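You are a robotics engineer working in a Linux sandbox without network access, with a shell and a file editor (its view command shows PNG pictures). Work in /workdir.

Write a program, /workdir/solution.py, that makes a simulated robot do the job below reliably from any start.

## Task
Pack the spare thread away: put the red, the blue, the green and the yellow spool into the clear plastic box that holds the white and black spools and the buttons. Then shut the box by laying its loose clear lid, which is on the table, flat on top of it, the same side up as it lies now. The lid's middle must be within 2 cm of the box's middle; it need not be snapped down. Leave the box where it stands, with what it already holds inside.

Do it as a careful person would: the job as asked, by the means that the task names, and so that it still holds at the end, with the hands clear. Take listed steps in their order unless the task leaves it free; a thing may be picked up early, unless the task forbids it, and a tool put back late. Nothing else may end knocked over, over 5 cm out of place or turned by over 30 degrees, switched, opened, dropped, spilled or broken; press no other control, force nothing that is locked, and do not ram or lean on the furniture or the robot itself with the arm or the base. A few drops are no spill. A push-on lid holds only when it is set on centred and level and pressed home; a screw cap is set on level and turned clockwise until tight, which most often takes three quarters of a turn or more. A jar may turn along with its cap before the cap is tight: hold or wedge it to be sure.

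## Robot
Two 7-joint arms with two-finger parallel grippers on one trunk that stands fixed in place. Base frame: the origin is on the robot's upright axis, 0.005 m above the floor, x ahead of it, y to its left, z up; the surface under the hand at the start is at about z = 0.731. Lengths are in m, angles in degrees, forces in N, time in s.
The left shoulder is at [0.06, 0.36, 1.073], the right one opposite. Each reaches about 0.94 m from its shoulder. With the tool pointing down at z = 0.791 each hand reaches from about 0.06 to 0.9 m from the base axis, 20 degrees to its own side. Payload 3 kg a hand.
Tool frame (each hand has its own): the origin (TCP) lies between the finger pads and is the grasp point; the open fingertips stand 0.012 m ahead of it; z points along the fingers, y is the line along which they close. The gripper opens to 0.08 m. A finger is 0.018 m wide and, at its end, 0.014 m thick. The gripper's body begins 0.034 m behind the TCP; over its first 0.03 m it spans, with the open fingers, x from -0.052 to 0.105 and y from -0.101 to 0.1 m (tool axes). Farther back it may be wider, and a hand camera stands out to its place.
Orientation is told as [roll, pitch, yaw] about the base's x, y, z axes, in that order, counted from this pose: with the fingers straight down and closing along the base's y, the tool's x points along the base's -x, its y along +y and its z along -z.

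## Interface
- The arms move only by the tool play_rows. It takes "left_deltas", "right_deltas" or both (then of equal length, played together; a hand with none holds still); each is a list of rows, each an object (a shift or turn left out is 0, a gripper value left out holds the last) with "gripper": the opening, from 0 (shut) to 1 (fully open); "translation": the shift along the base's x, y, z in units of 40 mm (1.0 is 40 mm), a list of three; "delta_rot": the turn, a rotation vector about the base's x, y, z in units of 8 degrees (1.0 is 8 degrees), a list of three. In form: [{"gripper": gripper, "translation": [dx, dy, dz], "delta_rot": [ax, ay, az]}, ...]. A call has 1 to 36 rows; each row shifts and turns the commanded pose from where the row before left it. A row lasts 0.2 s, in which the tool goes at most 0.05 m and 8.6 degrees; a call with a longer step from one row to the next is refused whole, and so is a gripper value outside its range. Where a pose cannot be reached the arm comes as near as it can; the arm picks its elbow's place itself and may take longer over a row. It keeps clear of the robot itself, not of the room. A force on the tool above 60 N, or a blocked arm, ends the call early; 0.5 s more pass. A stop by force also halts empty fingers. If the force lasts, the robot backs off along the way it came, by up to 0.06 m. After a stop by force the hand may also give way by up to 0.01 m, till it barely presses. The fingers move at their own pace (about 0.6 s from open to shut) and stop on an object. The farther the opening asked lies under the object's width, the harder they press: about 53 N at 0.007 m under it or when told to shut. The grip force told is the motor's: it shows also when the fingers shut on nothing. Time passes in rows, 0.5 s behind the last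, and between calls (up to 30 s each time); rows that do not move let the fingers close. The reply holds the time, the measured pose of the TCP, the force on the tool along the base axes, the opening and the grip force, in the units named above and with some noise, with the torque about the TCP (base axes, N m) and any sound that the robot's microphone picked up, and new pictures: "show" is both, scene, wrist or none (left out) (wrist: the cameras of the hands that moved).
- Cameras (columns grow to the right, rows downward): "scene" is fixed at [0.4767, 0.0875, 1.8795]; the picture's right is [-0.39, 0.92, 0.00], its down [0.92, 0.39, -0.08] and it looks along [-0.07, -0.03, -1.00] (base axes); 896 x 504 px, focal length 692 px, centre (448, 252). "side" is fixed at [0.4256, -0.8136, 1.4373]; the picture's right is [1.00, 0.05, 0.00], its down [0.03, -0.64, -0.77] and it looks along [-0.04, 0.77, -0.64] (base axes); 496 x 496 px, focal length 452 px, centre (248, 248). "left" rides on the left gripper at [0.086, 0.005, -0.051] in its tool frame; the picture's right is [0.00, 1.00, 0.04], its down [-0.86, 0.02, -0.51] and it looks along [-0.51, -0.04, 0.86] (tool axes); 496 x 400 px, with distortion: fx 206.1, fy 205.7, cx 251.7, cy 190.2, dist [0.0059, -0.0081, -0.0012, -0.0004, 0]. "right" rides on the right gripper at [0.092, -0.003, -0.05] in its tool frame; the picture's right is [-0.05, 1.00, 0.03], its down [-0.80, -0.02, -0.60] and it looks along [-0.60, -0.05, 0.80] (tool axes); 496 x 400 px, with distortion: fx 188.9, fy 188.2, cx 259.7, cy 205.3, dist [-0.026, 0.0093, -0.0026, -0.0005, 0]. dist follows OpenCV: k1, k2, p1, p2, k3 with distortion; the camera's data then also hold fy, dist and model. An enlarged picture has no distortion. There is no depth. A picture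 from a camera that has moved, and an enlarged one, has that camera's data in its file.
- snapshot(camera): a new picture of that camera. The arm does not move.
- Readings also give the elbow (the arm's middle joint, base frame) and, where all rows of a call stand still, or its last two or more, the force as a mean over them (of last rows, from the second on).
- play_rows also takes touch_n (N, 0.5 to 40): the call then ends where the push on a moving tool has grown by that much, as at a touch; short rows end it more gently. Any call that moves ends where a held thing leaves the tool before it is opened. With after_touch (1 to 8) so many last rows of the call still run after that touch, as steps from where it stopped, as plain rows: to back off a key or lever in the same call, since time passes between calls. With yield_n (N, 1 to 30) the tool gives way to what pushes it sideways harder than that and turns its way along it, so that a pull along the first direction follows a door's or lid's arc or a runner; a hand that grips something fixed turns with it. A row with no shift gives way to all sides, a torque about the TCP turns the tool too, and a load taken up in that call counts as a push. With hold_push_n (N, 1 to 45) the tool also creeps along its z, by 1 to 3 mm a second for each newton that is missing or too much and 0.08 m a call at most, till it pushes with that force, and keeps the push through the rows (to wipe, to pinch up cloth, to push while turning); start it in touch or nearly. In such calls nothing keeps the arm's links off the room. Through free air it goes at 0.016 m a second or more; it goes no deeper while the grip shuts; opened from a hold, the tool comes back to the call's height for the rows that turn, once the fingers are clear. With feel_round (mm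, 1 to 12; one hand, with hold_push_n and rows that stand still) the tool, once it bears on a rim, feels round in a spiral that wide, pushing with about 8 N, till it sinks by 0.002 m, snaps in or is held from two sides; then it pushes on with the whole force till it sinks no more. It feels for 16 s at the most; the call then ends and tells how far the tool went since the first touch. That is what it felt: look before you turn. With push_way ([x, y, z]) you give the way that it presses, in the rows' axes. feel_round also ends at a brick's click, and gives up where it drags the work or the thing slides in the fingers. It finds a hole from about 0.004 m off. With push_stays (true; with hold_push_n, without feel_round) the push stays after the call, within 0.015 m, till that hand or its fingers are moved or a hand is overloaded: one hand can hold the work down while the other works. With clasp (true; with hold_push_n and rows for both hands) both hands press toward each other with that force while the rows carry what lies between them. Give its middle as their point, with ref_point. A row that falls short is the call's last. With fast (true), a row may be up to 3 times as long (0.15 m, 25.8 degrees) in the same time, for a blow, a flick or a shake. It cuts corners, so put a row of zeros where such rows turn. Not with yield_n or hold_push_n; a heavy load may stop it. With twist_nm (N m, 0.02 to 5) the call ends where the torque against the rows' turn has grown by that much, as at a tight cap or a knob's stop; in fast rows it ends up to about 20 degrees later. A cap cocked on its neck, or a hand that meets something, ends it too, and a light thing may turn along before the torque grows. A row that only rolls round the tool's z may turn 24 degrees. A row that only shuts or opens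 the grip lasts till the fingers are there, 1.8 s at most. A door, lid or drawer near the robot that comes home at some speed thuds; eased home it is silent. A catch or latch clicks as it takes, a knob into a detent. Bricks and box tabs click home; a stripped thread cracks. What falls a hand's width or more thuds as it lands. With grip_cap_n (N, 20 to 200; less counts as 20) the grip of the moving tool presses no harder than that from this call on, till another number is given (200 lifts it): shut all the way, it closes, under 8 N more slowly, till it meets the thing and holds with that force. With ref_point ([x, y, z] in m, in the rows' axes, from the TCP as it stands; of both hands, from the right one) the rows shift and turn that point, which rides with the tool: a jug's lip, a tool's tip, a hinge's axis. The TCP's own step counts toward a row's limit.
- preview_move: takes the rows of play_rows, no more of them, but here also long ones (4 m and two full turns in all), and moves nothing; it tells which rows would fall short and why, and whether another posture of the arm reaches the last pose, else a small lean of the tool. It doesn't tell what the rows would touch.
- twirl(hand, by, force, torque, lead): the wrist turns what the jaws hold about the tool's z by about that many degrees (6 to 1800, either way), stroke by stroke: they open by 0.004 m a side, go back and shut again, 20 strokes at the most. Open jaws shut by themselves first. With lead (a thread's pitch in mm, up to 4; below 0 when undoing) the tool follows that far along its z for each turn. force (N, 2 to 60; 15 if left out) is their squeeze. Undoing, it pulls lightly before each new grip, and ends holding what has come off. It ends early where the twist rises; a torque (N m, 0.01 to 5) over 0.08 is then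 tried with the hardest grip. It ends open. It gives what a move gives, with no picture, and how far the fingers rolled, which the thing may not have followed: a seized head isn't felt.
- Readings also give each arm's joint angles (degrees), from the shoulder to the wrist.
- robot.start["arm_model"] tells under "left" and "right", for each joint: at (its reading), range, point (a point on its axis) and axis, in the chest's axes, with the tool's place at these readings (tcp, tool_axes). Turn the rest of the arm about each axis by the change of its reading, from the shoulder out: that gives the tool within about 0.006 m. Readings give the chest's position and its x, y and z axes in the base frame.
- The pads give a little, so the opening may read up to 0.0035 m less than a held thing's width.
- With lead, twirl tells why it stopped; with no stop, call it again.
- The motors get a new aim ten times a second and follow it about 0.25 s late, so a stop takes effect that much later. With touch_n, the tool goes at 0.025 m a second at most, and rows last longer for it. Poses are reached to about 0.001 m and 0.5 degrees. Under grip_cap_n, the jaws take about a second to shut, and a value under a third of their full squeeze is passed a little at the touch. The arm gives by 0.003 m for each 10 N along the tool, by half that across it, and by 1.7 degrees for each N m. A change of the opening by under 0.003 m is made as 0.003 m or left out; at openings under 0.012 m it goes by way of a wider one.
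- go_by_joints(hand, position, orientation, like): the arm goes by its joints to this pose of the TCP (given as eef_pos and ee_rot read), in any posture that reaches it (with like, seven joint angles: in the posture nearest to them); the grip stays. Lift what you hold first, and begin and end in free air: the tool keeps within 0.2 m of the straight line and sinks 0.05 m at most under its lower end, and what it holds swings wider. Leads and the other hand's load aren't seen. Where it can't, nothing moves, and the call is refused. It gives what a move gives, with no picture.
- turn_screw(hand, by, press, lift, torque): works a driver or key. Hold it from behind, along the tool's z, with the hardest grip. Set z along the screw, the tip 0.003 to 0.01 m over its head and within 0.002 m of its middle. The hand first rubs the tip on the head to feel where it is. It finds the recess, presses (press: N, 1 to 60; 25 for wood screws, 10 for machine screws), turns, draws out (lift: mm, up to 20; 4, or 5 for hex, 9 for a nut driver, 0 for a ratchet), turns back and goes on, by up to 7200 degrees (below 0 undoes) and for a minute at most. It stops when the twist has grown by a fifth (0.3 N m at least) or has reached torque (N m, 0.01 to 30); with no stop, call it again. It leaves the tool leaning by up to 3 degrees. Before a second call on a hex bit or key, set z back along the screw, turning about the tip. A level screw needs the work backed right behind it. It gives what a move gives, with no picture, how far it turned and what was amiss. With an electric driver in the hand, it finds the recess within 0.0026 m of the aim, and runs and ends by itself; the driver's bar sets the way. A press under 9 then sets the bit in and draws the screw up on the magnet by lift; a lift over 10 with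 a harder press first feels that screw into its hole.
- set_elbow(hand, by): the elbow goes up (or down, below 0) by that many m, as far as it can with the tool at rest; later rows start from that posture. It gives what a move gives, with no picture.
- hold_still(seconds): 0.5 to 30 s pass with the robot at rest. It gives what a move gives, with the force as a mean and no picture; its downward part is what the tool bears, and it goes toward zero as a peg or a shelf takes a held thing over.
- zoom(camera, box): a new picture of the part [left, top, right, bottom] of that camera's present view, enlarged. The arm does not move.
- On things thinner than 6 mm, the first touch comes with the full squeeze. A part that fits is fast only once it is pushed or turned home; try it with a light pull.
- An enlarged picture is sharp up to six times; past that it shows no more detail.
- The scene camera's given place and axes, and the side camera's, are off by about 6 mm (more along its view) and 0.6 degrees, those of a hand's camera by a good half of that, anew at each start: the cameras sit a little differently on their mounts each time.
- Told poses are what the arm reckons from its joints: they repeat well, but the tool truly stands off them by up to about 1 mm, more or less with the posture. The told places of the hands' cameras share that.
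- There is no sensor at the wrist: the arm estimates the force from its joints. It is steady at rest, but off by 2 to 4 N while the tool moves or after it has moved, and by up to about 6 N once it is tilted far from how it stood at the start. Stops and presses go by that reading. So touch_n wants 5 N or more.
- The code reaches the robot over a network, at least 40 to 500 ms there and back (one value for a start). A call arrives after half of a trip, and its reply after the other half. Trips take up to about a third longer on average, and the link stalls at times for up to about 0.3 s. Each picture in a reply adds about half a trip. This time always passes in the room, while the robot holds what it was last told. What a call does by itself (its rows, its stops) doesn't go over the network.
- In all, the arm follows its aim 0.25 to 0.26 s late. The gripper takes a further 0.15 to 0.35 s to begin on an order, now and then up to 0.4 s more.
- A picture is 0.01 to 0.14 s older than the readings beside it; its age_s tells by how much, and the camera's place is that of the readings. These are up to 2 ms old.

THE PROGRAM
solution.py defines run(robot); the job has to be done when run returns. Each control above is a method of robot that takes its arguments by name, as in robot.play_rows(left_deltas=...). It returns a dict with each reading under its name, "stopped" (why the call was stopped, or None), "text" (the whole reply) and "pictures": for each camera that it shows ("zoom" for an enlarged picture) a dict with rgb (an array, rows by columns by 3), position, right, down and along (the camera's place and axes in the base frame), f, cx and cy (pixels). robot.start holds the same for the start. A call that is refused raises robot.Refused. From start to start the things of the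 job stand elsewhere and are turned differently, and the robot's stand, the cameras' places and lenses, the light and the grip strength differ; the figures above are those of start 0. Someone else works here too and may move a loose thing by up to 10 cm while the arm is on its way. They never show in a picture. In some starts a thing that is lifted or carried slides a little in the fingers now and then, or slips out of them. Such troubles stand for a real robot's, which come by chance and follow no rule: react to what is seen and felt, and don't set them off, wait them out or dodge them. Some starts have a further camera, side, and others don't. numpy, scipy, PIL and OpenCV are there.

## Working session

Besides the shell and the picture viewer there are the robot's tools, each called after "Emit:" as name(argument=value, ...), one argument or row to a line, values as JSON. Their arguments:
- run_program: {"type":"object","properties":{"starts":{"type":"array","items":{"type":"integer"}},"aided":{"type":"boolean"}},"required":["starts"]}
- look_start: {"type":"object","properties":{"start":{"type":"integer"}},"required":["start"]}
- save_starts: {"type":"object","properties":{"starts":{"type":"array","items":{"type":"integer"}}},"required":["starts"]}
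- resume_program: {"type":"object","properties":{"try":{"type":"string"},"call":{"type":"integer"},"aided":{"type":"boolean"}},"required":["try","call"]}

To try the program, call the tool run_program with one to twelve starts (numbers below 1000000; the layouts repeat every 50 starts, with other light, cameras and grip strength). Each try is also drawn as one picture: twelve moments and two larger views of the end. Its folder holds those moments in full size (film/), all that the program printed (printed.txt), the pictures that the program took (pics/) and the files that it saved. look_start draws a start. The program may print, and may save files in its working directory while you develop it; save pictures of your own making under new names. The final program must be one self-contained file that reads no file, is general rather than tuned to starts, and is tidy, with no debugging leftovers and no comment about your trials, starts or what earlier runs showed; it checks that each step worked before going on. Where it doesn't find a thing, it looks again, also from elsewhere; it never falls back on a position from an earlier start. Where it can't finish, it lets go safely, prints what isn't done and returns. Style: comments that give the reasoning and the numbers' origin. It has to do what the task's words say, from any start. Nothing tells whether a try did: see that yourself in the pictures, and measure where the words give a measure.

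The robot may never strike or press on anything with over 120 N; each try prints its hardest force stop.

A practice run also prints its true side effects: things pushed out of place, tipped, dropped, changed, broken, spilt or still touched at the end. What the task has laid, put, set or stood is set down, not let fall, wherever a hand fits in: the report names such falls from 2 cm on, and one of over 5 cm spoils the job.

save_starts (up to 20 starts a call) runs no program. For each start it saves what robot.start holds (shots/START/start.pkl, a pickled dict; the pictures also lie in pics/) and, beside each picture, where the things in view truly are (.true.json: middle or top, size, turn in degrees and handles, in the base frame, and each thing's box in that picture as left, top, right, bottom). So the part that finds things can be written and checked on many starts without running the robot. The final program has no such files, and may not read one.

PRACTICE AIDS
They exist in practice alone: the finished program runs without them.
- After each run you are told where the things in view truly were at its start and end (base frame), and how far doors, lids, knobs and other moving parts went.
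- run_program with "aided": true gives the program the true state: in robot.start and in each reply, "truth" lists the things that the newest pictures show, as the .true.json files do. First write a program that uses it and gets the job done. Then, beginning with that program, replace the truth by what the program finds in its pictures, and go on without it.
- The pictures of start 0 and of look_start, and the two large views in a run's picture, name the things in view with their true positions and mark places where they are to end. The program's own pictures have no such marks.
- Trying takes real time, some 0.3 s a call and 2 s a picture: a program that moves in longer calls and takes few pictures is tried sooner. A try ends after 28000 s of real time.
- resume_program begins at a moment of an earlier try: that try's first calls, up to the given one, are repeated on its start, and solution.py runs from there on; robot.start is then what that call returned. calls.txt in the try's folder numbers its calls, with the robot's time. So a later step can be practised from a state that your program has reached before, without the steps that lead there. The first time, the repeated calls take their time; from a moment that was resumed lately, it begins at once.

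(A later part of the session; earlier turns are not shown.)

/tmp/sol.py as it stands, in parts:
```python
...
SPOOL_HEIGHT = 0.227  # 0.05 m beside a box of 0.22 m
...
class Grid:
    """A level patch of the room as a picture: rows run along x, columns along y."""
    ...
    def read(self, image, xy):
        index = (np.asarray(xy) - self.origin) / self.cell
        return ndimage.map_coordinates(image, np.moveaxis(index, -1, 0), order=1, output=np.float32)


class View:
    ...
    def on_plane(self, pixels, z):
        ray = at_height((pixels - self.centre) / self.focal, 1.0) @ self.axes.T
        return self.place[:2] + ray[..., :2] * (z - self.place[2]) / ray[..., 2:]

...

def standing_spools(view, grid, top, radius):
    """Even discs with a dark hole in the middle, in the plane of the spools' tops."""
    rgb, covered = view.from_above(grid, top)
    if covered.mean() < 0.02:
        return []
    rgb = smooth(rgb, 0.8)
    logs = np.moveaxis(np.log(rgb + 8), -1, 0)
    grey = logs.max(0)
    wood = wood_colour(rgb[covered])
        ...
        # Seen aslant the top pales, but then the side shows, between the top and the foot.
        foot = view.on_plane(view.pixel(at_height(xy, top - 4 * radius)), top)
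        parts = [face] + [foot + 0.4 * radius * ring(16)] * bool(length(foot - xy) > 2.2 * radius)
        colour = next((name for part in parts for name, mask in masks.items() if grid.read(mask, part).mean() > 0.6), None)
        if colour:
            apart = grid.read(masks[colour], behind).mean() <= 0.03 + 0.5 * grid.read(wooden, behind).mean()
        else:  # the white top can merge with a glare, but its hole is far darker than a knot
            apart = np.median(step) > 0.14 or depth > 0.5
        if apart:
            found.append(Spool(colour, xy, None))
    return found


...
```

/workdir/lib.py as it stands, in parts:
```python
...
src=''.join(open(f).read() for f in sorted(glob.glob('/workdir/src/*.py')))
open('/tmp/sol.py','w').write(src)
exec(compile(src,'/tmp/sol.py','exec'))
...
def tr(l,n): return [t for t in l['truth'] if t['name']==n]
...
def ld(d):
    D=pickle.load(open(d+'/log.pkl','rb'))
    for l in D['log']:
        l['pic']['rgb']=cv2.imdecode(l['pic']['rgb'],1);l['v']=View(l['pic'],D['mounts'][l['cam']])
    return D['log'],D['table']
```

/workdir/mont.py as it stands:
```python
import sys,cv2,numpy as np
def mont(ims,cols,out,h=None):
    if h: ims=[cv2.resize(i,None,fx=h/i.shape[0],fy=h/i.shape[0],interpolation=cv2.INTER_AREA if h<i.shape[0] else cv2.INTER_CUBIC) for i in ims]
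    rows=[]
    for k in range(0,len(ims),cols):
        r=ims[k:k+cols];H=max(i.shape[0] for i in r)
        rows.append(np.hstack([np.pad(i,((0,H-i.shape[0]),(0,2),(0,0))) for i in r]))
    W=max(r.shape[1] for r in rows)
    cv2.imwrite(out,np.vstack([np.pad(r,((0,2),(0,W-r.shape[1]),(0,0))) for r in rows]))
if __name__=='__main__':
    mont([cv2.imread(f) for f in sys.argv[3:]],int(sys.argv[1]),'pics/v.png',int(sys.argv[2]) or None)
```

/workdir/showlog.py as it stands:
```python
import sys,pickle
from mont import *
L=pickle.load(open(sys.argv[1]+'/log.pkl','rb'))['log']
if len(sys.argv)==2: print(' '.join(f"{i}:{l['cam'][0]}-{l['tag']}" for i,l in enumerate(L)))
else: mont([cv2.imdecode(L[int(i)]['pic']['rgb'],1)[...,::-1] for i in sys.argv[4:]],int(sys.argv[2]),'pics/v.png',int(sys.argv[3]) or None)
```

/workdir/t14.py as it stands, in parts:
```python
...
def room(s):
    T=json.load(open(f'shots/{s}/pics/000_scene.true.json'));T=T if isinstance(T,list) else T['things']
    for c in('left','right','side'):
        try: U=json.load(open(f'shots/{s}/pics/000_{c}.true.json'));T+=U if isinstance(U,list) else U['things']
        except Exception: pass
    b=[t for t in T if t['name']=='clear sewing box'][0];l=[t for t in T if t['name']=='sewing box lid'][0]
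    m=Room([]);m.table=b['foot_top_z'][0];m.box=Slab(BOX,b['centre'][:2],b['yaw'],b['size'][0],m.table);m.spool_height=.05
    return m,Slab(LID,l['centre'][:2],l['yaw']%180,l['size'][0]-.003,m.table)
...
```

```bash
cd /workdir && grep -v -e outlines -e STOP runs/029_start32/log.txt | cut -c1-190 | tail -72 | head -50; python - <<'E'
from lib import *
L,z=ld('runs/029_start32');p=None
for i,l in enumerate(L):
    t=tr(l,'clear sewing box')
    if t and t[0]['centre']!=p: p=t[0]['centre'];print(i,l['n'],l['tag'],p)
E
grep -v -e outlines -e STOP runs/029_start36/log.txt | cut -c1-190 | sed -n 5,14p; python showlog.py runs/029_start36 3 330 19 20
```

```text
112|210.4 [29] note_spools b(0.515,0.103)e1
115|213.6 [30] note_spools b(0.515,0.103)e1
117|222.8 [30] feel l [0.3, -0.1, -0.7] [-0.7, 0.5, 0.5] 0.0475
119|225.6 [30] best_spot [0.599, -0.068, 0.86] -5 own,wall,fing,litter [0.018, 0.017, 0.011, 0.01]
123|232.9 [31] box_in_place True
125|243.2 [31] feel l [0.3, -0.4, 2.6] [-1.7, 0.7, 0.9] 0.0254
134|256.1 [33] inspect_box True ('err', [0.5, 0.6, -0.2, -3.0]) r(0.523,-0.154)e2 -(0.529,-0.078)e2 g(0.564,-0.093)e1 -(0.579,-0.129)e0 b(0.601,-0.069)e1 0.0504 [0.05] 2202 [[0.807, 0.887]]
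134|256.1 [33] best_grip y(0.580,0.247)e1 left [0.58, 0.247, 0.851] -55 -1.0 clear 0.107 [0.44, -42.73]
140|266.2 [34] note_spools y(0.579,0.247)e1
143|269.3 [35] note_spools y(0.579,0.247)e1
145|278.6 [35] feel l [0.3, 0.2, -1.0] [-0.6, 0.2, 0.5] 0.0475
147|281.5 [35] best_spot [0.51, -0.017, 0.855] -15 own,wall,fing,litter [0.038, 0.014, 0.017, 0.008]
151|288.5 [36] box_in_place True
153|298.8 [36] feel l [0.9, 0.3, 2.3] [0.1, -1.8, 0.5] 0.0257
162|311.9 [38] inspect_box True ('err', [0.5, 0.6, -0.2, -3.0]) y(0.511,-0.017)e0 r(0.523,-0.154)e1 -(0.529,-0.078)e2 g(0.564,-0.093)e1 -(0.579,-0.129)e1 b(0.601,-0.069)e1 0.0504 [0.05] 2514
170|327.5 [41] find_lid ('err', [0.3, 0.4, -0.2, -2.5])
170|327.5 [41] best_push 0.067 ('right', [0.568, -0.602, 0.822], [-0.006, 0.066, 0.0], -0.82, 0.0)
175|343.1 [41] feel r [0.1, 0.5, 4.1] [0.5, 0.3, 1.1] 0.0799
188|363.6 [44] find_lid ('err', [-0.1, 0.3, 0.1, -2.9])
188|363.6 [44] best_push 0.052 None
197|378.5 [46] lid_around ('err', [-2.1, 0.3, 0.1, -2.9]) [-2.0, 0.0, 0.0]
202|384.1 [48] lid_around ('err', [-2.1, 0.3, 0.1, -2.9]) [-2.0, 0.0, 0.0]
204|394.7 [48] feel l [-0.5, -0.0, 4.8] [-2.0, -0.3, 1.0] 0.0799
207|405.1 [48] feel r [0.0, 0.1, 4.8] [-1.4, 0.5, 1.0] 0.0799
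210|409.9 [48] squeeze 14.6 [-1.0, 15.0, 2.0] [3.0, -14.0, -3.0]
211|411.0 [48] squeeze 18.2 [-1.0, 19.0, 3.0] [3.0, -17.0, -5.0]
212|411.9 [48] squeeze 19.7 [-1.0, 22.0, 3.0] [3.0, -18.0, -5.0]
213|412.9 [48] squeeze 22.8 [-2.0, 24.0, 5.0] [3.0, -22.0, -5.0]
213|412.9 [48] lid_path [0.55, -0.409] [0.549, -0.289] [0.549, -0.08] -14 0.016 fault 0.052
214|416.6 [48] squeeze 23.6 [-3.0, 23.0, -3.0] [6.0, -23.0, -3.0]
215|418.4 [48] squeeze 20.2 [-4.0, 20.0, -2.0] [4.0, -20.0, -3.0]
216|420.1 [48] squeeze 21.3 [-2.0, 21.0, -1.0] [3.0, -22.0, -2.0]
217|421.8 [48] squeeze 19.6 [-2.0, 20.0, -1.0] [3.0, -19.0, -1.0]
218|423.5 [48] squeeze 19.9 [1.0, 19.0, -2.0] [2.0, -21.0, -1.0]
219|425.2 [48] squeeze 19.9 [2.0, 18.0, -0.0] [1.0, -22.0, -3.0]
220|427.0 [48] squeeze 19.2 [4.0, 19.0, -1.0] [1.0, -20.0, -4.0]
221|428.7 [48] squeeze 18.2 [1.0, 18.0, 0.0] [0.0, -18.0, -4.0]
222|430.4 [48] squeeze 21.2 [4.0, 20.0, -1.0] [-0.0, -22.0, -4.0]
223|432.1 [48] squeeze 20.7 [3.0, 20.0, -2.0] [-2.0, -21.0, -3.0]
224|433.9 [48] squeeze 19.9 [3.0, 20.0, -2.0] [-2.0, -20.0, -3.0]
225|435.6 [48] squeeze 18.9 [4.0, 18.0, -2.0] [-1.0, -20.0, -3.0]
226|435.6 [49] box_in_place False
228|437.2 [50] box_in_place False
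230|438.8 [51] box_in_place False
230|438.8 [51] squeeze 18.6 [4.0, 17.0, -1.0] [-1.0, -20.0, -3.0]
252|482.8 [53] lid_around None None
260|501.0 [56] inspect_box True ('err', [0.4, 0.8, 0.2, -3.0]) y(0.509,-0.030)e1 r(0.524,-0.167)e1 -(0.527,-0.091)e1 g(0.563,-0.105)e1 -(0.579,-0.141)e0 b(0.600,-0.080)e1 0.0504 [0.05] 2566 
268|516.6 [59] find_lid ('err', [0.4, 0.0, 0.5, -3.2])
268|516.6 [59] best_push 0.063 None
277|530.6 [61] lid_around ('err', [-1.6, 0.0, 0.5, -3.2]) [-2.0, 0.0, 0.0]
0 3 survey [0.548, -0.08, 0.847]
22 75 inspect_box [0.548, -0.081, 0.847]
49 226 box_in_place [0.548, -0.093, 0.847]
52 249 lid_on_box [0.547, -0.094, 0.847]
47|73.0 [16] inspect_box True ('err', [-0.3, 0.4, 0.5, -0.2]) -(0.443,0.066)e0 -(0.466,-0.002)e0 0.0518 [0.053] 1119 [[0.799, 0.879]]
49|79.1 [17] note_spools r(0.298,0.310)e1 b(0.374,0.342)e1 y(0.375,0.410)e0 g(0.435,0.467)e1
50|79.1 [18] note_spools 
50|79.1 [18] best_grip r(0.298,0.310)e1 right [0.298, 0.31, 0.844] 115 -1.0 clear 0.027 [0.62, -44.52]
56|90.0 [19] note_spools r(0.298,0.310)e1
59|93.2 [20] note_spools 
68|110.5 [23] inspect_box True ('err', [-0.5, 0.5, 0.5, -0.3]) -(0.443,0.066)e1 -(0.466,-0.002)e0 0.0518 [0.053] 1078 [[0.799, 0.879]]
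70|117.8 [24] note_spools r(0.298,0.310)e1 b(0.374,0.342)e1 y(0.375,0.410)e0 g(0.435,0.467)e1
71|117.8 [25] note_spools 
71|117.8 [25] best_grip b(0.374,0.342)e1 right [0.374, 0.342, 0.844] 110 -1.0 clear 0.027 [0.68, -44.09]
```

View /workdir/pics/v.png

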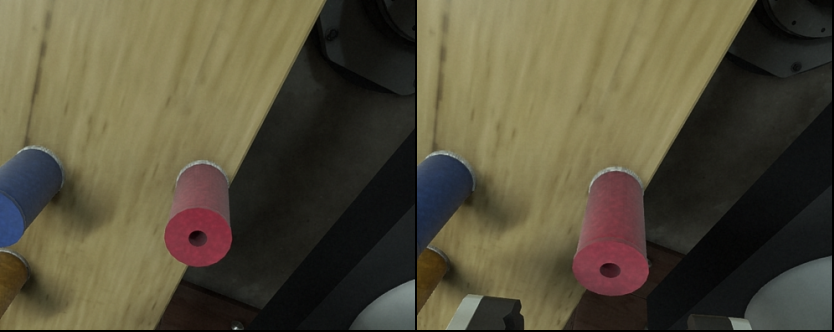

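Emit:
save_starts(
  starts=[30,31,32,33,34,35,36,37,38,39],
)

```text
shots/30: start.pkl, pics/000_scene.true.json, pics/000_right.true.json, pics/000_left.true.json, pics/000_side.true.json
shots/31: start.pkl, pics/000_scene.true.json, pics/000_right.true.json, pics/000_left.true.json, pics/000_side.true.json
shots/32: start.pkl, pics/000_scene.true.json, pics/000_right.true.json, pics/000_left.true.json, pics/000_side.true.json
shots/33: start.pkl, pics/000_scene.true.json, pics/000_right.true.json, pics/000_left.true.json, pics/000_side.true.json
shots/34: start.pkl, pics/000_scene.true.json, pics/000_right.true.json, pics/000_left.true.json, pics/000_side.true.json
shots/35: start.pkl, pics/000_scene.true.json, pics/000_right.true.json, pics/000_left.true.json, pics/000_side.true.json
shots/36: start.pkl, pics/000_scene.true.json, pics/000_right.true.json, pics/000_left.true.json, pics/000_side.true.json
shots/37: start.pkl, pics/000_scene.true.json, pics/000_right.true.json, pics/000_left.true.json, pics/000_side.true.json
shots/38: start.pkl, pics/000_scene.true.json, pics/000_right.true.json, pics/000_left.true.json, pics/000_side.true.json
shots/39: start.pkl, pics/000_scene.true.json, pics/000_right.true.json, pics/000_left.true.json, pics/000_side.true.json
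```

```bash
cd /workdir && cp -r src src_bak4 && cat t14.py | head -30; cat > t35.py <<'E'
from lib import *
import lib
s=open('/tmp/sol.py').read().replace("        if apart:\n","        if colour and VERB: print('   ',colour,xy.round(3),apart,'own',grid.read(masks[colour], behind).round(0).astype(int),'step',step.round(1),'wood',grid.read(wooden, behind).mean().round(2))\n        if apart:\n")
G={'VERB':1};exec(s,G)
L,z=ld('runs/029_start36');h=.0518
for i in (19,20): G['standing_spools'](L[i]['v'],Grid([.297,.31],.03,.001),z+h,h/4)
for d,ii,c,h in (('016_start25',(27,32,39),(.67,.44),.05),('016_start26',(17,),(.76,.26),.05),('017_start69',(17,24,36,48,53),(.69,.45),.046)):
    d=glob.glob('runs/01[4-7]_'+d[4:])[0];L,z=ld(d)
    from t14 import room
    h=room(int(d.split('start')[1])%50)[0].box.size*SPOOL_HEIGHT
    for i in ii:
        v=L[i]['v'];cc=v.on_plane(np.array(v.rgb.shape[1::-1])/2,z);print(d,i,L[i]['cam'])
        G['standing_spools'](v,Grid(cc,.25 if L[i]['cam']=='scene' else .15,.001),z+h,h/4)
E
python t35.py | grep -v 'True own \[0 0 0 0 0 0 0 0 0 0 0 0\]'
```

```text
from lib import *
import json
def room(s):
    T=json.load(open(f'shots/{s}/pics/000_scene.true.json'));T=T if isinstance(T,list) else T['things']
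    for c in('left','right','side'):
        try: U=json.load(open(f'shots/{s}/pics/000_{c}.true.json'));T+=U if isinstance(U,list) else U['things']
        except Exception: pass
    b=[t for t in T if t['name']=='clear sewing box'][0];l=[t for t in T if t['name']=='sewing box lid'][0]
    m=Room([]);m.table=b['foot_top_z'][0];m.box=Slab(BOX,b['centre'][:2],b['yaw'],b['size'][0],m.table);m.spool_height=.05
    return m,Slab(LID,l['centre'][:2],l['yaw']%180,l['size'][0]-.003,m.table)
if __name__=='__main__':
  m,lid=room(6);print(m.table,lid.centre,lid.yaw,lid.half,m.box.centre,m.box.yaw)
  for k in range(4):
    for hand in HANDS:
        print(k,hand,*[f"lean {lean}: {m.clearance(p,OPEN):.3f} {posture(hand,p)[0]:.3f} {posture(hand,p)[1]:.0f} f{m.fault(hand,p):.3f};" for lean in(2,-20,-35,-50) for p in[edge_pose(lid,k,.016,lean)]])
    red [0.297 0.311] True own [0 0 0 0 0 0 0 0 1 0 0 1] step [0.6 0.5 0.5 0.4 1.1 1.2 1.1 1.2 1.2 1.3 1.4 1.3] wood 0.33
runs/016_start25 27 left
    blue [0.675 0.435] False own [0 0 0 0 0 0 0 0 0 1 0 0] step [5.1 5.1 5.1 5.1 5.1 5.1 5.1 5.1 5.1 0.  5.1 5.1] wood 0.0
runs/016_start25 32 left
    blue [0.674 0.435] False own [0 0 0 0 0 0 0 0 0 1 0 0] step [5.1 5.1 5.1 5.1 5.1 5.1 5.1 5.1 5.1 0.1 5.1 5.1] wood 0.0
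runs/016_start25 39 left
    blue [0.674 0.435] False own [0 0 0 0 0 0 0 0 0 1 0 0] step [5.  5.  5.  0.4 5.  5.  5.  5.  5.  0.1 5.  5. ] wood 0.0
runs/016_start26 17 scene
    blue [0.762 0.261] False own [0 0 0 0 1 1 1 1 0 0 0 0] step [4.7 4.7 4.7 4.7 0.  0.  0.1 0.  0.5 1.  1.  0.6] wood 0.0
runs/017_start69 17 scene
    blue [0.681 0.426] False own [1 1 1 0 1 1 1 1 1 0 0 1] step [0.1 0.  0.3 0.5 0.1 0.1 0.1 0.1 0.  0.8 1.  0.1] wood 0.0
    blue [0.695 0.439] False own [0 0 1 1 0 0 0 0 0 1 1 0] step [0.9 0.9 0.1 0.1 0.3 0.6 0.6 0.7 0.6 0.1 0.1 0.7] wood 0.0
runs/017_start69 24 scene
    blue [0.681 0.426] False own [1 1 1 0 1 1 1 1 1 0 0 1] step [0.1 0.  0.3 0.5 0.1 0.1 0.1 0.1 0.  0.8 1.  0.1] wood 0.0
    blue [0.695 0.439] False own [0 0 1 1 0 0 0 0 0 1 1 0] step [0.9 0.9 0.1 0.1 0.3 0.6 0.6 0.7 0.6 0.  0.1 0.7] wood 0.0
runs/017_start69 36 scene
    blue [0.681 0.426] False own [1 1 1 0 1 1 1 1 1 0 0 1] step [0.1 0.  0.3 0.4 0.1 0.1 0.1 0.1 0.  0.8 1.  0.1] wood 0.0
    blue [0.695 0.439] False own [0 0 1 1 0 0 0 0 0 1 1 0] step [0.9 0.9 0.1 0.1 0.4 0.6 0.6 0.7 0.6 0.1 0.1 0.7] wood 0.0
runs/017_start69 48 left
    blue [0.66  0.458] False own [1 1 0 0 0 0 0 0 0 0 0 0] step [0.1 0.1 0.4 0.4 0.9 1.  1.2 1.2 1.2 1.2 0.5 1. ] wood 0.0
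    blue [0.671 0.468] False own [0 0 1 0 0 1 1 0 0 1 1 0] step [0.9 0.8 0.1 0.6 1.1 0.  0.  1.1 1.1 0.  0.  0.9] wood 0.0
runs/017_start69 53 scene
    blue [0.681 0.426] False own [1 1 1 0 1 1 1 1 1 0 0 1] step [0.1 0.  0.3 0.5 0.1 0.1 0.1 0.1 0.  0.8 1.  0.1] wood 0.0
    blue [0.695 0.439] False own [0 0 1 1 0 0 0 0 0 1 1 0] step [0.9 0.9 0.1 0.1 0.3 0.6 0.6 0.7 0.6 0.1 0.1 0.7] wood 0.0
```

```bash
cd /workdir && ls && wc -l src/*.py && cat build.sh && cat src/e_spools.py
```

```text
aided.py
base.py
build.sh
dev.py
ds.py
ed.py
exp1.py
exp_clasp.py
hook_drag.py
hook_drop.py
hook_lid.py
hook_slip.py
hook_tip.py
lay.py
lib.py
mont.py
pics
runs
shots
showlog.py
sm.py
solution.py
src
src_bak1
src_bak2
src_bak3
src_bak4
start0
summ.py
t1.py
t10.py
t11.py
t12.py
t13.py
t14.py
t15.py
t16.py
t17.py
t18.py
t19.py
t2.py
t20.py
t21.py
t22.py
t23.py
t24.py
t25.py
t26.py
t27.py
t28.py
t29.py
t3.py
t30.py
t31.py
t32.py
t33.py
t34.py
t35.py
t4.py
t5.py
t6.py
t7.py
t8.py
t9.py
t_cal.py
  151 src/a_geom.py
   71 src/b_calib.py
   29 src/c_colour.py
  162 src/d_clear.py
  143 src/e_spools.py
  180 src/f_arms.py
  180 src/g_plan.py
  409 src/h_job.py
 1325 total
#!/bin/bash
# build.sh [dev [hookfile]]
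cd /workdir; cat src/*.py > solution.py
if [ "$1" = dev ]; then
  if [ -n "$2" ]; then sed "/#HOOK/r $2" dev.py >> solution.py; else cat dev.py >> solution.py; fi
fi
python -m pyflakes solution.py 2>/dev/null | head; python -c "import solution"

# ------------------------------------------------------------------ spools

# `axis` is the direction in which a spool lies, or None when it stands. White and black have the colour None.
Spool = namedtuple("Spool", "colour xy axis")


def colour_masks(rgb, wood):
    """Where each thread's colour shows. The wood's known tint takes the camera's colour cast out."""
    true = tint(rgb) - tint(wood) + WOOD_TINT
    hue = np.degrees(np.arctan2(true[..., 1], true[..., 0]))
    return {name: ((hue - first) % 360 < span) & (length(true) > least)
            for name, (first, span, least) in THREADS.items()}


def standing_spools(view, grid, top, radius):
    """Even discs with a dark hole in the middle, in the plane of the spools' tops."""
    rgb, covered = view.from_above(grid, top)
    if covered.mean() < 0.02:
        return []
    rgb = smooth(rgb, 0.8)
    logs = np.moveaxis(np.log(rgb + 8), -1, 0)
    grey = logs.max(0)
    wood = wood_colour(rgb[covered])
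    masks, wooden = colour_masks(rgb, wood), is_wood(rgb, wood, 0.3, 0.12)
    pit = smooth(grey, 5) - smooth(grey, 2)  # answers to dark spots about 7 mm across, like the hole
    found = []
    for xy in grid.xy[(pit > 0.08) & (pit == ndimage.maximum_filter(pit, 9)) & ndimage.minimum_filter(covered, 19)]:
        patch = Grid(xy, 0.4 * radius, 0.0005).xy
        shade = grid.read(grey, patch)
        xy = patch[shade <= (shade.min() + np.percentile(shade, 80)) / 2].mean(0)
        hole, face = xy + 0.12 * radius * ring(6), xy + 0.6 * radius * ring(16)
        depth = grid.read(grey, face).min() - grid.read(grey, hole).max() - 0.5 * np.ptp(grid.read(grey, face))
        if depth < 0.2:  # a fifth darker than an even face; the wood's lines are fainter, and run on into the face
            continue
        # Behind a spool's top its colour ends. Round a knot in the wood or a chip on a board it goes on.
        behind = xy + 1.4 * radius * ring(24)[ring(24) @ (xy - view.place[:2]) >= 0]
        step = np.max([np.abs(grid.read(log, behind) - grid.read(log, face).mean()) for log in logs], 0)
        # Seen aslant the top pales, but then the side shows, between the top and the foot.
        foot = view.on_plane(view.pixel(at_height(xy, top - 4 * radius)), top)
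        parts = [face] + [foot + 0.4 * radius * ring(16)] * bool(length(foot - xy) > 2.2 * radius)
        colour = next((name for part in parts for name in masks if grid.read(masks[name], part).mean() > 0.6), None)
        if colour:
            apart = grid.read(masks[colour], behind).mean() <= 0.03 + 0.5 * grid.read(wooden, behind).mean()
        else:  # the white top can merge with a glare, but its hole is far darker than a knot
            apart = np.median(step) > 0.14 or depth > 0.5
        if apart:
            found.append(Spool(colour, xy, None))
    return found


def dark_spools(views, grid, top, radius):
    """Looking straight through the black spool's hole, a camera sees no dark spot in it. But its top is a dark disc
    on which the views agree, unlike the black button, which is smaller and lies lower."""
    dark = True
    for view in views:
        rgb, covered = view.from_above(grid, top)
        dark = dark & covered & (smooth(rgb, 1.5).mean(-1) < 0.55 * wood_colour(rgb[covered]).mean())
    depth = ndimage.distance_transform_edt(ndimage.binary_closing(dark, iterations=2)) * grid.cell
    cores, count = ndimage.label(depth > 0.75 * radius)
    return [Spool(None, grid.xy[cores == k + 1].mean(0), None) for k in range(count)]


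def lying_spools(view, grid, table, height, expected):
    """Patches of a thread's colour with a spool's outline and wood all round. Tool handles are slimmer.
    A colour that is `expected` here, having been seen or carried here, may also show in part."""
    radius = SPOOL_RADIUS * height
    rgb, covered = view.from_above(grid, table + 1.8 * radius)  # the level of the thread that shows best
    if covered.mean() < 0.02:
        return []
    wood, rgb = wood_colour(rgb[covered]), smooth(rgb, 0.8)
    wooden, found = is_wood(rgb, wood, 0.2, 0.14), []
    covered = ndimage.binary_erosion(covered)  # what the grid's border cuts off has no known outline either
    for name, mask in colour_masks(rgb, wood).items():
        patches, _ = ndimage.label(ndimage.binary_opening(mask & covered, iterations=3))
        areas = np.bincount(patches.ravel()) * grid.cell ** 2 / (2 * radius * height)
        for k in np.flatnonzero((areas > 0.35) & (areas < 1.5)):  # as shares of a spool's outline; a button has 0.3
            patch = patches == k
            spread, axes = np.linalg.eigh(np.cov(grid.xy[patch].T))
            wide, long = np.sqrt(12 * spread) / [2 * radius, height]  # the sides of a rectangle with that spread
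            around = ndimage.binary_dilation(patch, iterations=14) & ~ndimage.binary_dilation(patch, iterations=6)
            # The flanks look pale, which narrows the patch, and an end face may lengthen it.
            whole = 0.78 < long < 1.3 and 0.55 * long < wide < 1.2 and areas[k] > max(0.45, 0.94 * long * wide)
            on_wood = wooden[around].mean() * covered[around].all()
            if (whole and on_wood > 0.65) or (name in expected and long > 0.55 and on_wood > 0.4):
                found.append(Spool(name, grid.xy[patch].mean(0), np.degrees(np.arctan2(axes[1, 1], axes[0, 1]))))
    return found


def spools_in(view, grid, table, height, expected=()):
    """Standing and lying spools. Seen aslant, a standing spool has a lying one's outline too."""
    standing = standing_spools(view, grid, table + height, SPOOL_RADIUS * height)
    lying = lying_spools(view, grid, table, height, expected)
    return standing + [spool for spool in lying if not near(spool, standing, height)]


def near(spool, others, within):
    """Those of the others that have its colour and are at its place."""
    return [other for other in others if other.colour == spool.colour and length(other.xy - spool.xy) < within]


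def same_lie(a, b):
    """Whether two sightings agree well enough for a grip planned on one to suit the other."""
    if a.axis is None or b.axis is None:
        return a.axis is b.axis and length(a.xy - b.xy) < 0.007
    return abs((a.axis - b.axis + 90) % 180 - 90) <= 15 and length(a.xy - b.xy) < 0.009


def meeting_height(views, first, second, z):
    """The height, near z, at which two views' rays to the same spools' holes meet."""
    levels = z + np.linspace(-0.005, 0.005, 21)
    found = []
    for pair in [(a, b) for a in first for b in near(a, second, 0.005) if a.axis is None and b.axis is None]:
        a, b = (np.array([view.on_plane(view.pixel(at_height(spool.xy, z)), level) for level in levels])
                for view, spool in zip(views, pair))
        found.append(levels[length(a - b).argmin()])
    return np.median(found or [z])


def drift(spools, top, earlier, later):
    """How far the spools have moved, all alike and by up to 5 cm, between views from the same poses.
    Matching the pattern of their tops works through the lid too."""
    places = np.array([spool.xy for spool in spools])
    inner, outer = Grid(places.mean(0), 0.14, 0.002), Grid(places.mean(0), 0.19, 0.002)
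    tops = length(inner.xy[:, :, None] - places).min(-1) < 0.017  # a top with a margin that takes in its edge
    match = sum(cv2.matchTemplate(grain(b, outer, top)[0], grain(a, inner, top)[0] * tops, cv2.TM_CCORR)
                for a, b in zip(earlier, later))
    return outer.xy[np.unravel_index(match.argmax(), match.shape)] - inner.origin


def litter_in(slab, views, margin):
    """The points inside the box or the lid that no view shows bare, and their share of all points there.
    Glare and shadows move with the camera; buttons don't."""
    grid = Grid(slab.centre, 0.14, 0.002)
    litter = inside = slab.distance(grid.xy) < -margin
    for view in views:
        rgb = smooth(view.from_above(grid, slab.foot + BOX_FLOOR)[0], 0.7)
        bare = cv2.medianBlur(rgb.astype(np.uint8), 25).astype(np.float32)  # over 5 cm; a button is 2 cm across
        contrast = np.abs(np.log((rgb + 8) / (bare + 8))).max(-1) + length(tint(rgb) - tint(bare))
        litter = litter & (contrast > 0.1)  # three times that of the wood's grain
    litter = ndimage.binary_opening(litter, iterations=2)
    return grid.xy[litter], litter.sum() / inside.sum()
```

```bash
cd /workdir && cat src/g_plan.py
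```

```text
# ---------------------------------------------------------------- planning
# Choices are weighed in metres of room or reach. Comfort gets a weight of a millimetre or two, to settle ties.

# The underside of the gripper's body and of its camera, in the tool frame, from the robot's description.
BODY_POINTS = np.array(
    [(x, y, -0.034) for x in np.linspace(-0.05, 0.05, 5) for y in np.linspace(-0.1, 0.1, 11)]
    + [(x, y, z) for x, z in ((0.08, -0.034), (0.105, -0.034), (0.125, -0.06)) for y in (-0.03, 0, 0.03)])


def finger_points(opening):
    """The fingers' outline in the tool frame: 14 mm thick at the tips and twice that at the body."""
    return np.array([(x, side * (opening / 2 + share * thick), z)
                     for z, thick in ((0.012, 0.014), (-0.007, 0.019), (-0.034, 0.028))
                     for x in (-0.01, 0.01) for side in (-1, 1) for share in (0, 0.5, 1)])


def edge_pose(lid, k, out, lean=2):
    """Both open fingertips `out` from side k of the lid and level with its foot, with the camera outward.
    Leaning out a little, the fingers meet the lid low down, with their very tips."""
    direction = lid.yaw + 90 * k
    axes = tool_axes(direction + 180, -lean)
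    contact = at_height(lid.centre + turn2(direction)[:, 0] * (lid.half[k % 2] + out), lid.foot)
    return Pose(contact - axes @ [-0.009, 0, 0.012], axes)  # a fingertip's edge, in the tool frame


def clasp_poses(lid, out=0.014):
    """The hands at the lid's short sides. They come down 14 mm out, which a look beforehand makes sure is enough."""
    return {"left": edge_pose(lid, 0, out), "right": edge_pose(lid, 2, out)}


class Room:
    """What is known of the table and the things on it, and where the hands fit among them."""

    def __init__(self, unreached):
        self.unreached = unreached
        self.table = self.box = self.spool_height = None
        self.inside, self.outside = [], []  # spools
        self.litter = np.zeros((0, 2))  # points of the box's floor that aren't bare

    def missing(self):
        return [colour for colour in THREADS if not any(spool.colour == colour for spool in self.inside)]

    def strain(self, hand, pose):
        """The arm model leaves out the robot's own bulk, so poses like those that it couldn't take count as well."""
        alike = [other for other_hand, other in self.unreached if other_hand == hand
                 and length((other.place - pose.place)[:2]) < 0.035 and np.allclose(other.axes, pose.axes, atol=0.35)]
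        return strain(hand, pose) + 0.03 * len(alike)

    def from_spool(self, spool, xy):
        radius = SPOOL_RADIUS * self.spool_height
        if spool.axis is None:
            return length(xy - spool.xy) - radius
        return rectangle_distance(xy, spool.xy, spool.axis, [self.spool_height / 2, radius])

    def clearance(self, pose, opening, spools=()):
        """The hand's distance from box, spools and table. Heights are the better known, so they count threefold."""
        points = np.r_[BODY_POINTS, finger_points(opening)] @ pose.axes.T + pose.place
        xy, z = points[:, :2], points[:, 2]
        gaps = [np.maximum(self.box.distance(xy), 3 * (z - self.box.top)), 3 * (z[:len(BODY_POINTS)] - self.table)]
        gaps += [np.maximum(self.from_spool(spool, xy), 3 * (z - self.table - self.spool_height)) for spool in spools]
        return min(gap.min() for gap in gaps)

    def grips(self, spool):
        """The ways to take a spool, as (pose, width). The gripper's body, 34 mm behind the TCP, doesn't fit into
        the box, so a spool is taken high up: then it reaches the floor before the body reaches the rim."""
        radius = SPOOL_RADIUS * self.spool_height
        if spool.axis is None:
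            levels = np.maximum(self.box.top - np.array([0.035, 0.030]), self.table + self.spool_height - 0.012)
            return [(Pose(at_height(spool.xy, z), tool_axes(yaw)), 2 * radius)
                    for z in levels for yaw in range(0, 360, 5)]
        # One that has fallen over is taken by its sides or its ends, with the tips 6 mm past its axis.
        turns = [(tool_axes(spool.axis + 90 * k, pitch), k % 2) for k in range(4) for pitch in (0, 20, 35)]
        return [(Pose(at_height(spool.xy, self.table + radius) - 0.006 * axes[:, 2], axes),
                 self.spool_height if by_ends else 2 * radius) for axes, by_ends in turns]

    def best_grip(self, spool):
        """(hand, pose, width): room counts first, up to 12 mm; then an upright, deep and narrow grip in easy reach."""
        others = [other for other in self.outside if other.colour != spool.colour]
        # Any spot in the box has to be in that hand's reach too, so its middle should be 7 cm short of the limit.
        beyond = {hand: max(posture(hand, Pose(at_height(self.box.centre, self.box.top), DOWN))[0] - 0.62, 0)
                  for hand in HANDS}

        def merit(hand, pose, width):
            room = min(self.clearance(pose, width + TAKING_PLAY, others), 0.012)
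            return (room - self.strain(hand, pose) - beyond[hand] - 0.002 * awkwardness(hand, pose)
                    - 0.02 * pose.axes[2, 2] - 0.2 * pose.place[2] - 0.05 * width)

        return max(((hand, *grip) for hand in HANDS for grip in self.grips(spool)), key=lambda choice: merit(*choice))

    def best_spot(self, hand, grip, radius, opening):
        """The pose that sets a held spool down in the box with the most room round it and the opening fingers."""
        spots = Grid(self.box.centre, 0.13, 0.003).xy.reshape(-1, 2)
        spots = spots[self.box.distance(spots) < -radius]
        level = max(grip.place[2] + BOX_FLOOR, self.box.top - 0.031)  # the gripper's body stays 3 mm over the rim
        # The walls and their rounding at the floor take 8 mm all round, and half of that higher up.
        own = np.min([-self.box.distance(spots) - 0.008] + [self.from_spool(s, spots) for s in self.inside], 0) - radius
        bare = length(spots[:, None] - self.litter).min(1, initial=1) - radius  # the fingers pass over buttons
        standing, points = [spool for spool in self.inside if spool.axis is None], finger_points(opening)
        choices = []
        for degrees in range(-150, 151, 10):
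            pose = Pose(at_height(self.box.centre, level), tool_axes(yaw_of(grip) + degrees))
            if abs(posture(hand, pose)[1] - posture(hand, grip)[1]) > 140:
                continue  # the way there would cross the last joint's stop
            xy, tips = spots[:, None] + (points @ pose.axes.T)[:, :2], points[:, 2] > -0.01
            room = np.min([own, -self.box.distance(xy).max(1) - 0.004]
                          + [self.from_spool(spool, xy[:, tips]).min(1) for spool in standing], 0)
            merit = (3 * np.minimum(room, 0.008) + np.minimum(room, bare + 0.003)  # knocking things matters most
                     - 3 * self.strain(hand, pose) - 0.002 * awkwardness(hand, pose) - 1e-5 * abs(degrees))
            choices.append((merit.max(), Pose(at_height(spots[merit.argmax()], level), pose.axes)))
        return max(choices, key=itemgetter(0))[1]

    def fault(self, hand, pose):
        """By how much an open hand lacks 6 mm of room, or reach, there or on its way down past the shoulder."""
        passing = at_level(pose, max(pose.place[2], SHOULDER[hand][2] - 0.207))
        return max(0.006 - self.clearance(pose, OPEN), 0) + max(self.strain(hand, pose), strain(hand, passing))

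    def clasp_fault(self, lid):
        return sum(self.fault(hand, pose) for hand, pose in clasp_poses(lid).items())

    def best_push(self, lid):
        """The first push, as (hand, from, to), of the shortest slide to a place where both hands get at the lid.
        None where no slide helps. Sideways the lid only goes away from the robot, as the table ends on its side.
        A push counts as 3 cm of sliding, and a millimetre of lacking room as 2 cm."""
        def push(at, axis, distance):
            if distance == 0:
                return 0, None
            run_up = 0.016  # about as in the clasp
            way = at_height(turn2(lid.yaw)[:, axis], 0.0) * (distance + run_up * np.sign(distance))
            choices = []
            for hand, lean in product(HANDS, (2, -35)):  # leaning over the lid, a hand needs no room beside it
                begin = edge_pose(at, axis + 2 * (distance > 0), run_up, lean)
                fault = self.fault(hand, begin) + self.fault(hand, shifted(begin, way))
                choices.append((0.03 + abs(distance) + 20 * fault + 0.002 * awkwardness(hand, begin),
                                (hand, begin, shifted(begin, way))))
            return min(choices, key=itemgetter(0))

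        along, across = turn2(lid.yaw).T
        plans = []
        for sideways in np.sign(across[0]) * np.arange(7) / 100:
            halfway = lid.moved(lid.centre + sideways * across)
            first = push(lid, 1, sideways)
            for lengthways in np.arange(-16, 21) / 100:
                second = push(halfway, 0, lengthways)
                fault = self.clasp_fault(lid.moved(halfway.centre + lengthways * along))
                # Sideways counts more, because the table's clutter begins there.
                plans.append((first[0] + second[0] + 2 * abs(sideways) + 20 * fault, first[1] or second[1]))
        return min(plans, key=itemgetter(0))[1]

    def crowds_box(self, lid):
        """Whether there is less room between lid and box than two fingers' widths."""
        points = Grid(lid.centre, 0.15, 0.004).xy
        return self.box.distance(points[lid.distance(points) < 0]).min() < 0.036

    def best_drag(self, lid):
        """(hand, pose, shift) that draws the lid along the table, off the box, with the fingertips on its middle."""
        way = np.array([0.01, np.copysign(0.06, lid.centre[1] - self.box.centre[1]), 0])
        poses = [Pose(at_height(lid.centre, lid.top + 0.012), tool_axes(yaw)) for yaw in range(0, 360, 10)]

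        def cost(hand, pose):  # side by side as seen from the box, both fingers touch a lid that leans on it
            in_line = abs((lid.centre - self.box.centre) @ pose.axes[:2, 1])
            return (self.fault(hand, pose) + self.fault(hand, shifted(pose, way)) + 0.05 * in_line
                    + 0.001 * awkwardness(hand, pose))

        return *min(product(HANDS, poses), key=lambda choice: cost(*choice)), way

    def lid_path(self, lid):
        """Twelve stations, 2 cm higher than the rim, from the lid's place to the box's. The lid may turn either way,
        and the way bows out from the robot as far as the right arm needs to pass its own shoulder."""
        def path(degrees, bow):
            return [lid.moved(lid.centre + t * (self.box.centre - lid.centre) + [bow * np.sin(np.pi * t ** 0.6), 0],
                              lid.yaw + t * degrees, self.box.top + 0.02) for t in np.linspace(0, 1, 12)]

        def cost(degrees, bow):  # going left, the arms swing that way by themselves
            strains = [self.strain(*held) for at in path(degrees, bow) for held in clasp_poses(at, 0).items()]
            return 10 * sum(strains) + abs(bow - max(0.45 - lid.centre[0], 0)) + abs(degrees - 25) / 1000

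        least = (self.box.yaw - lid.yaw) % 180
        return path(*min(product((least, least - 180), np.arange(0, 0.17, 0.02)), key=lambda choice: cost(*choice)))
```

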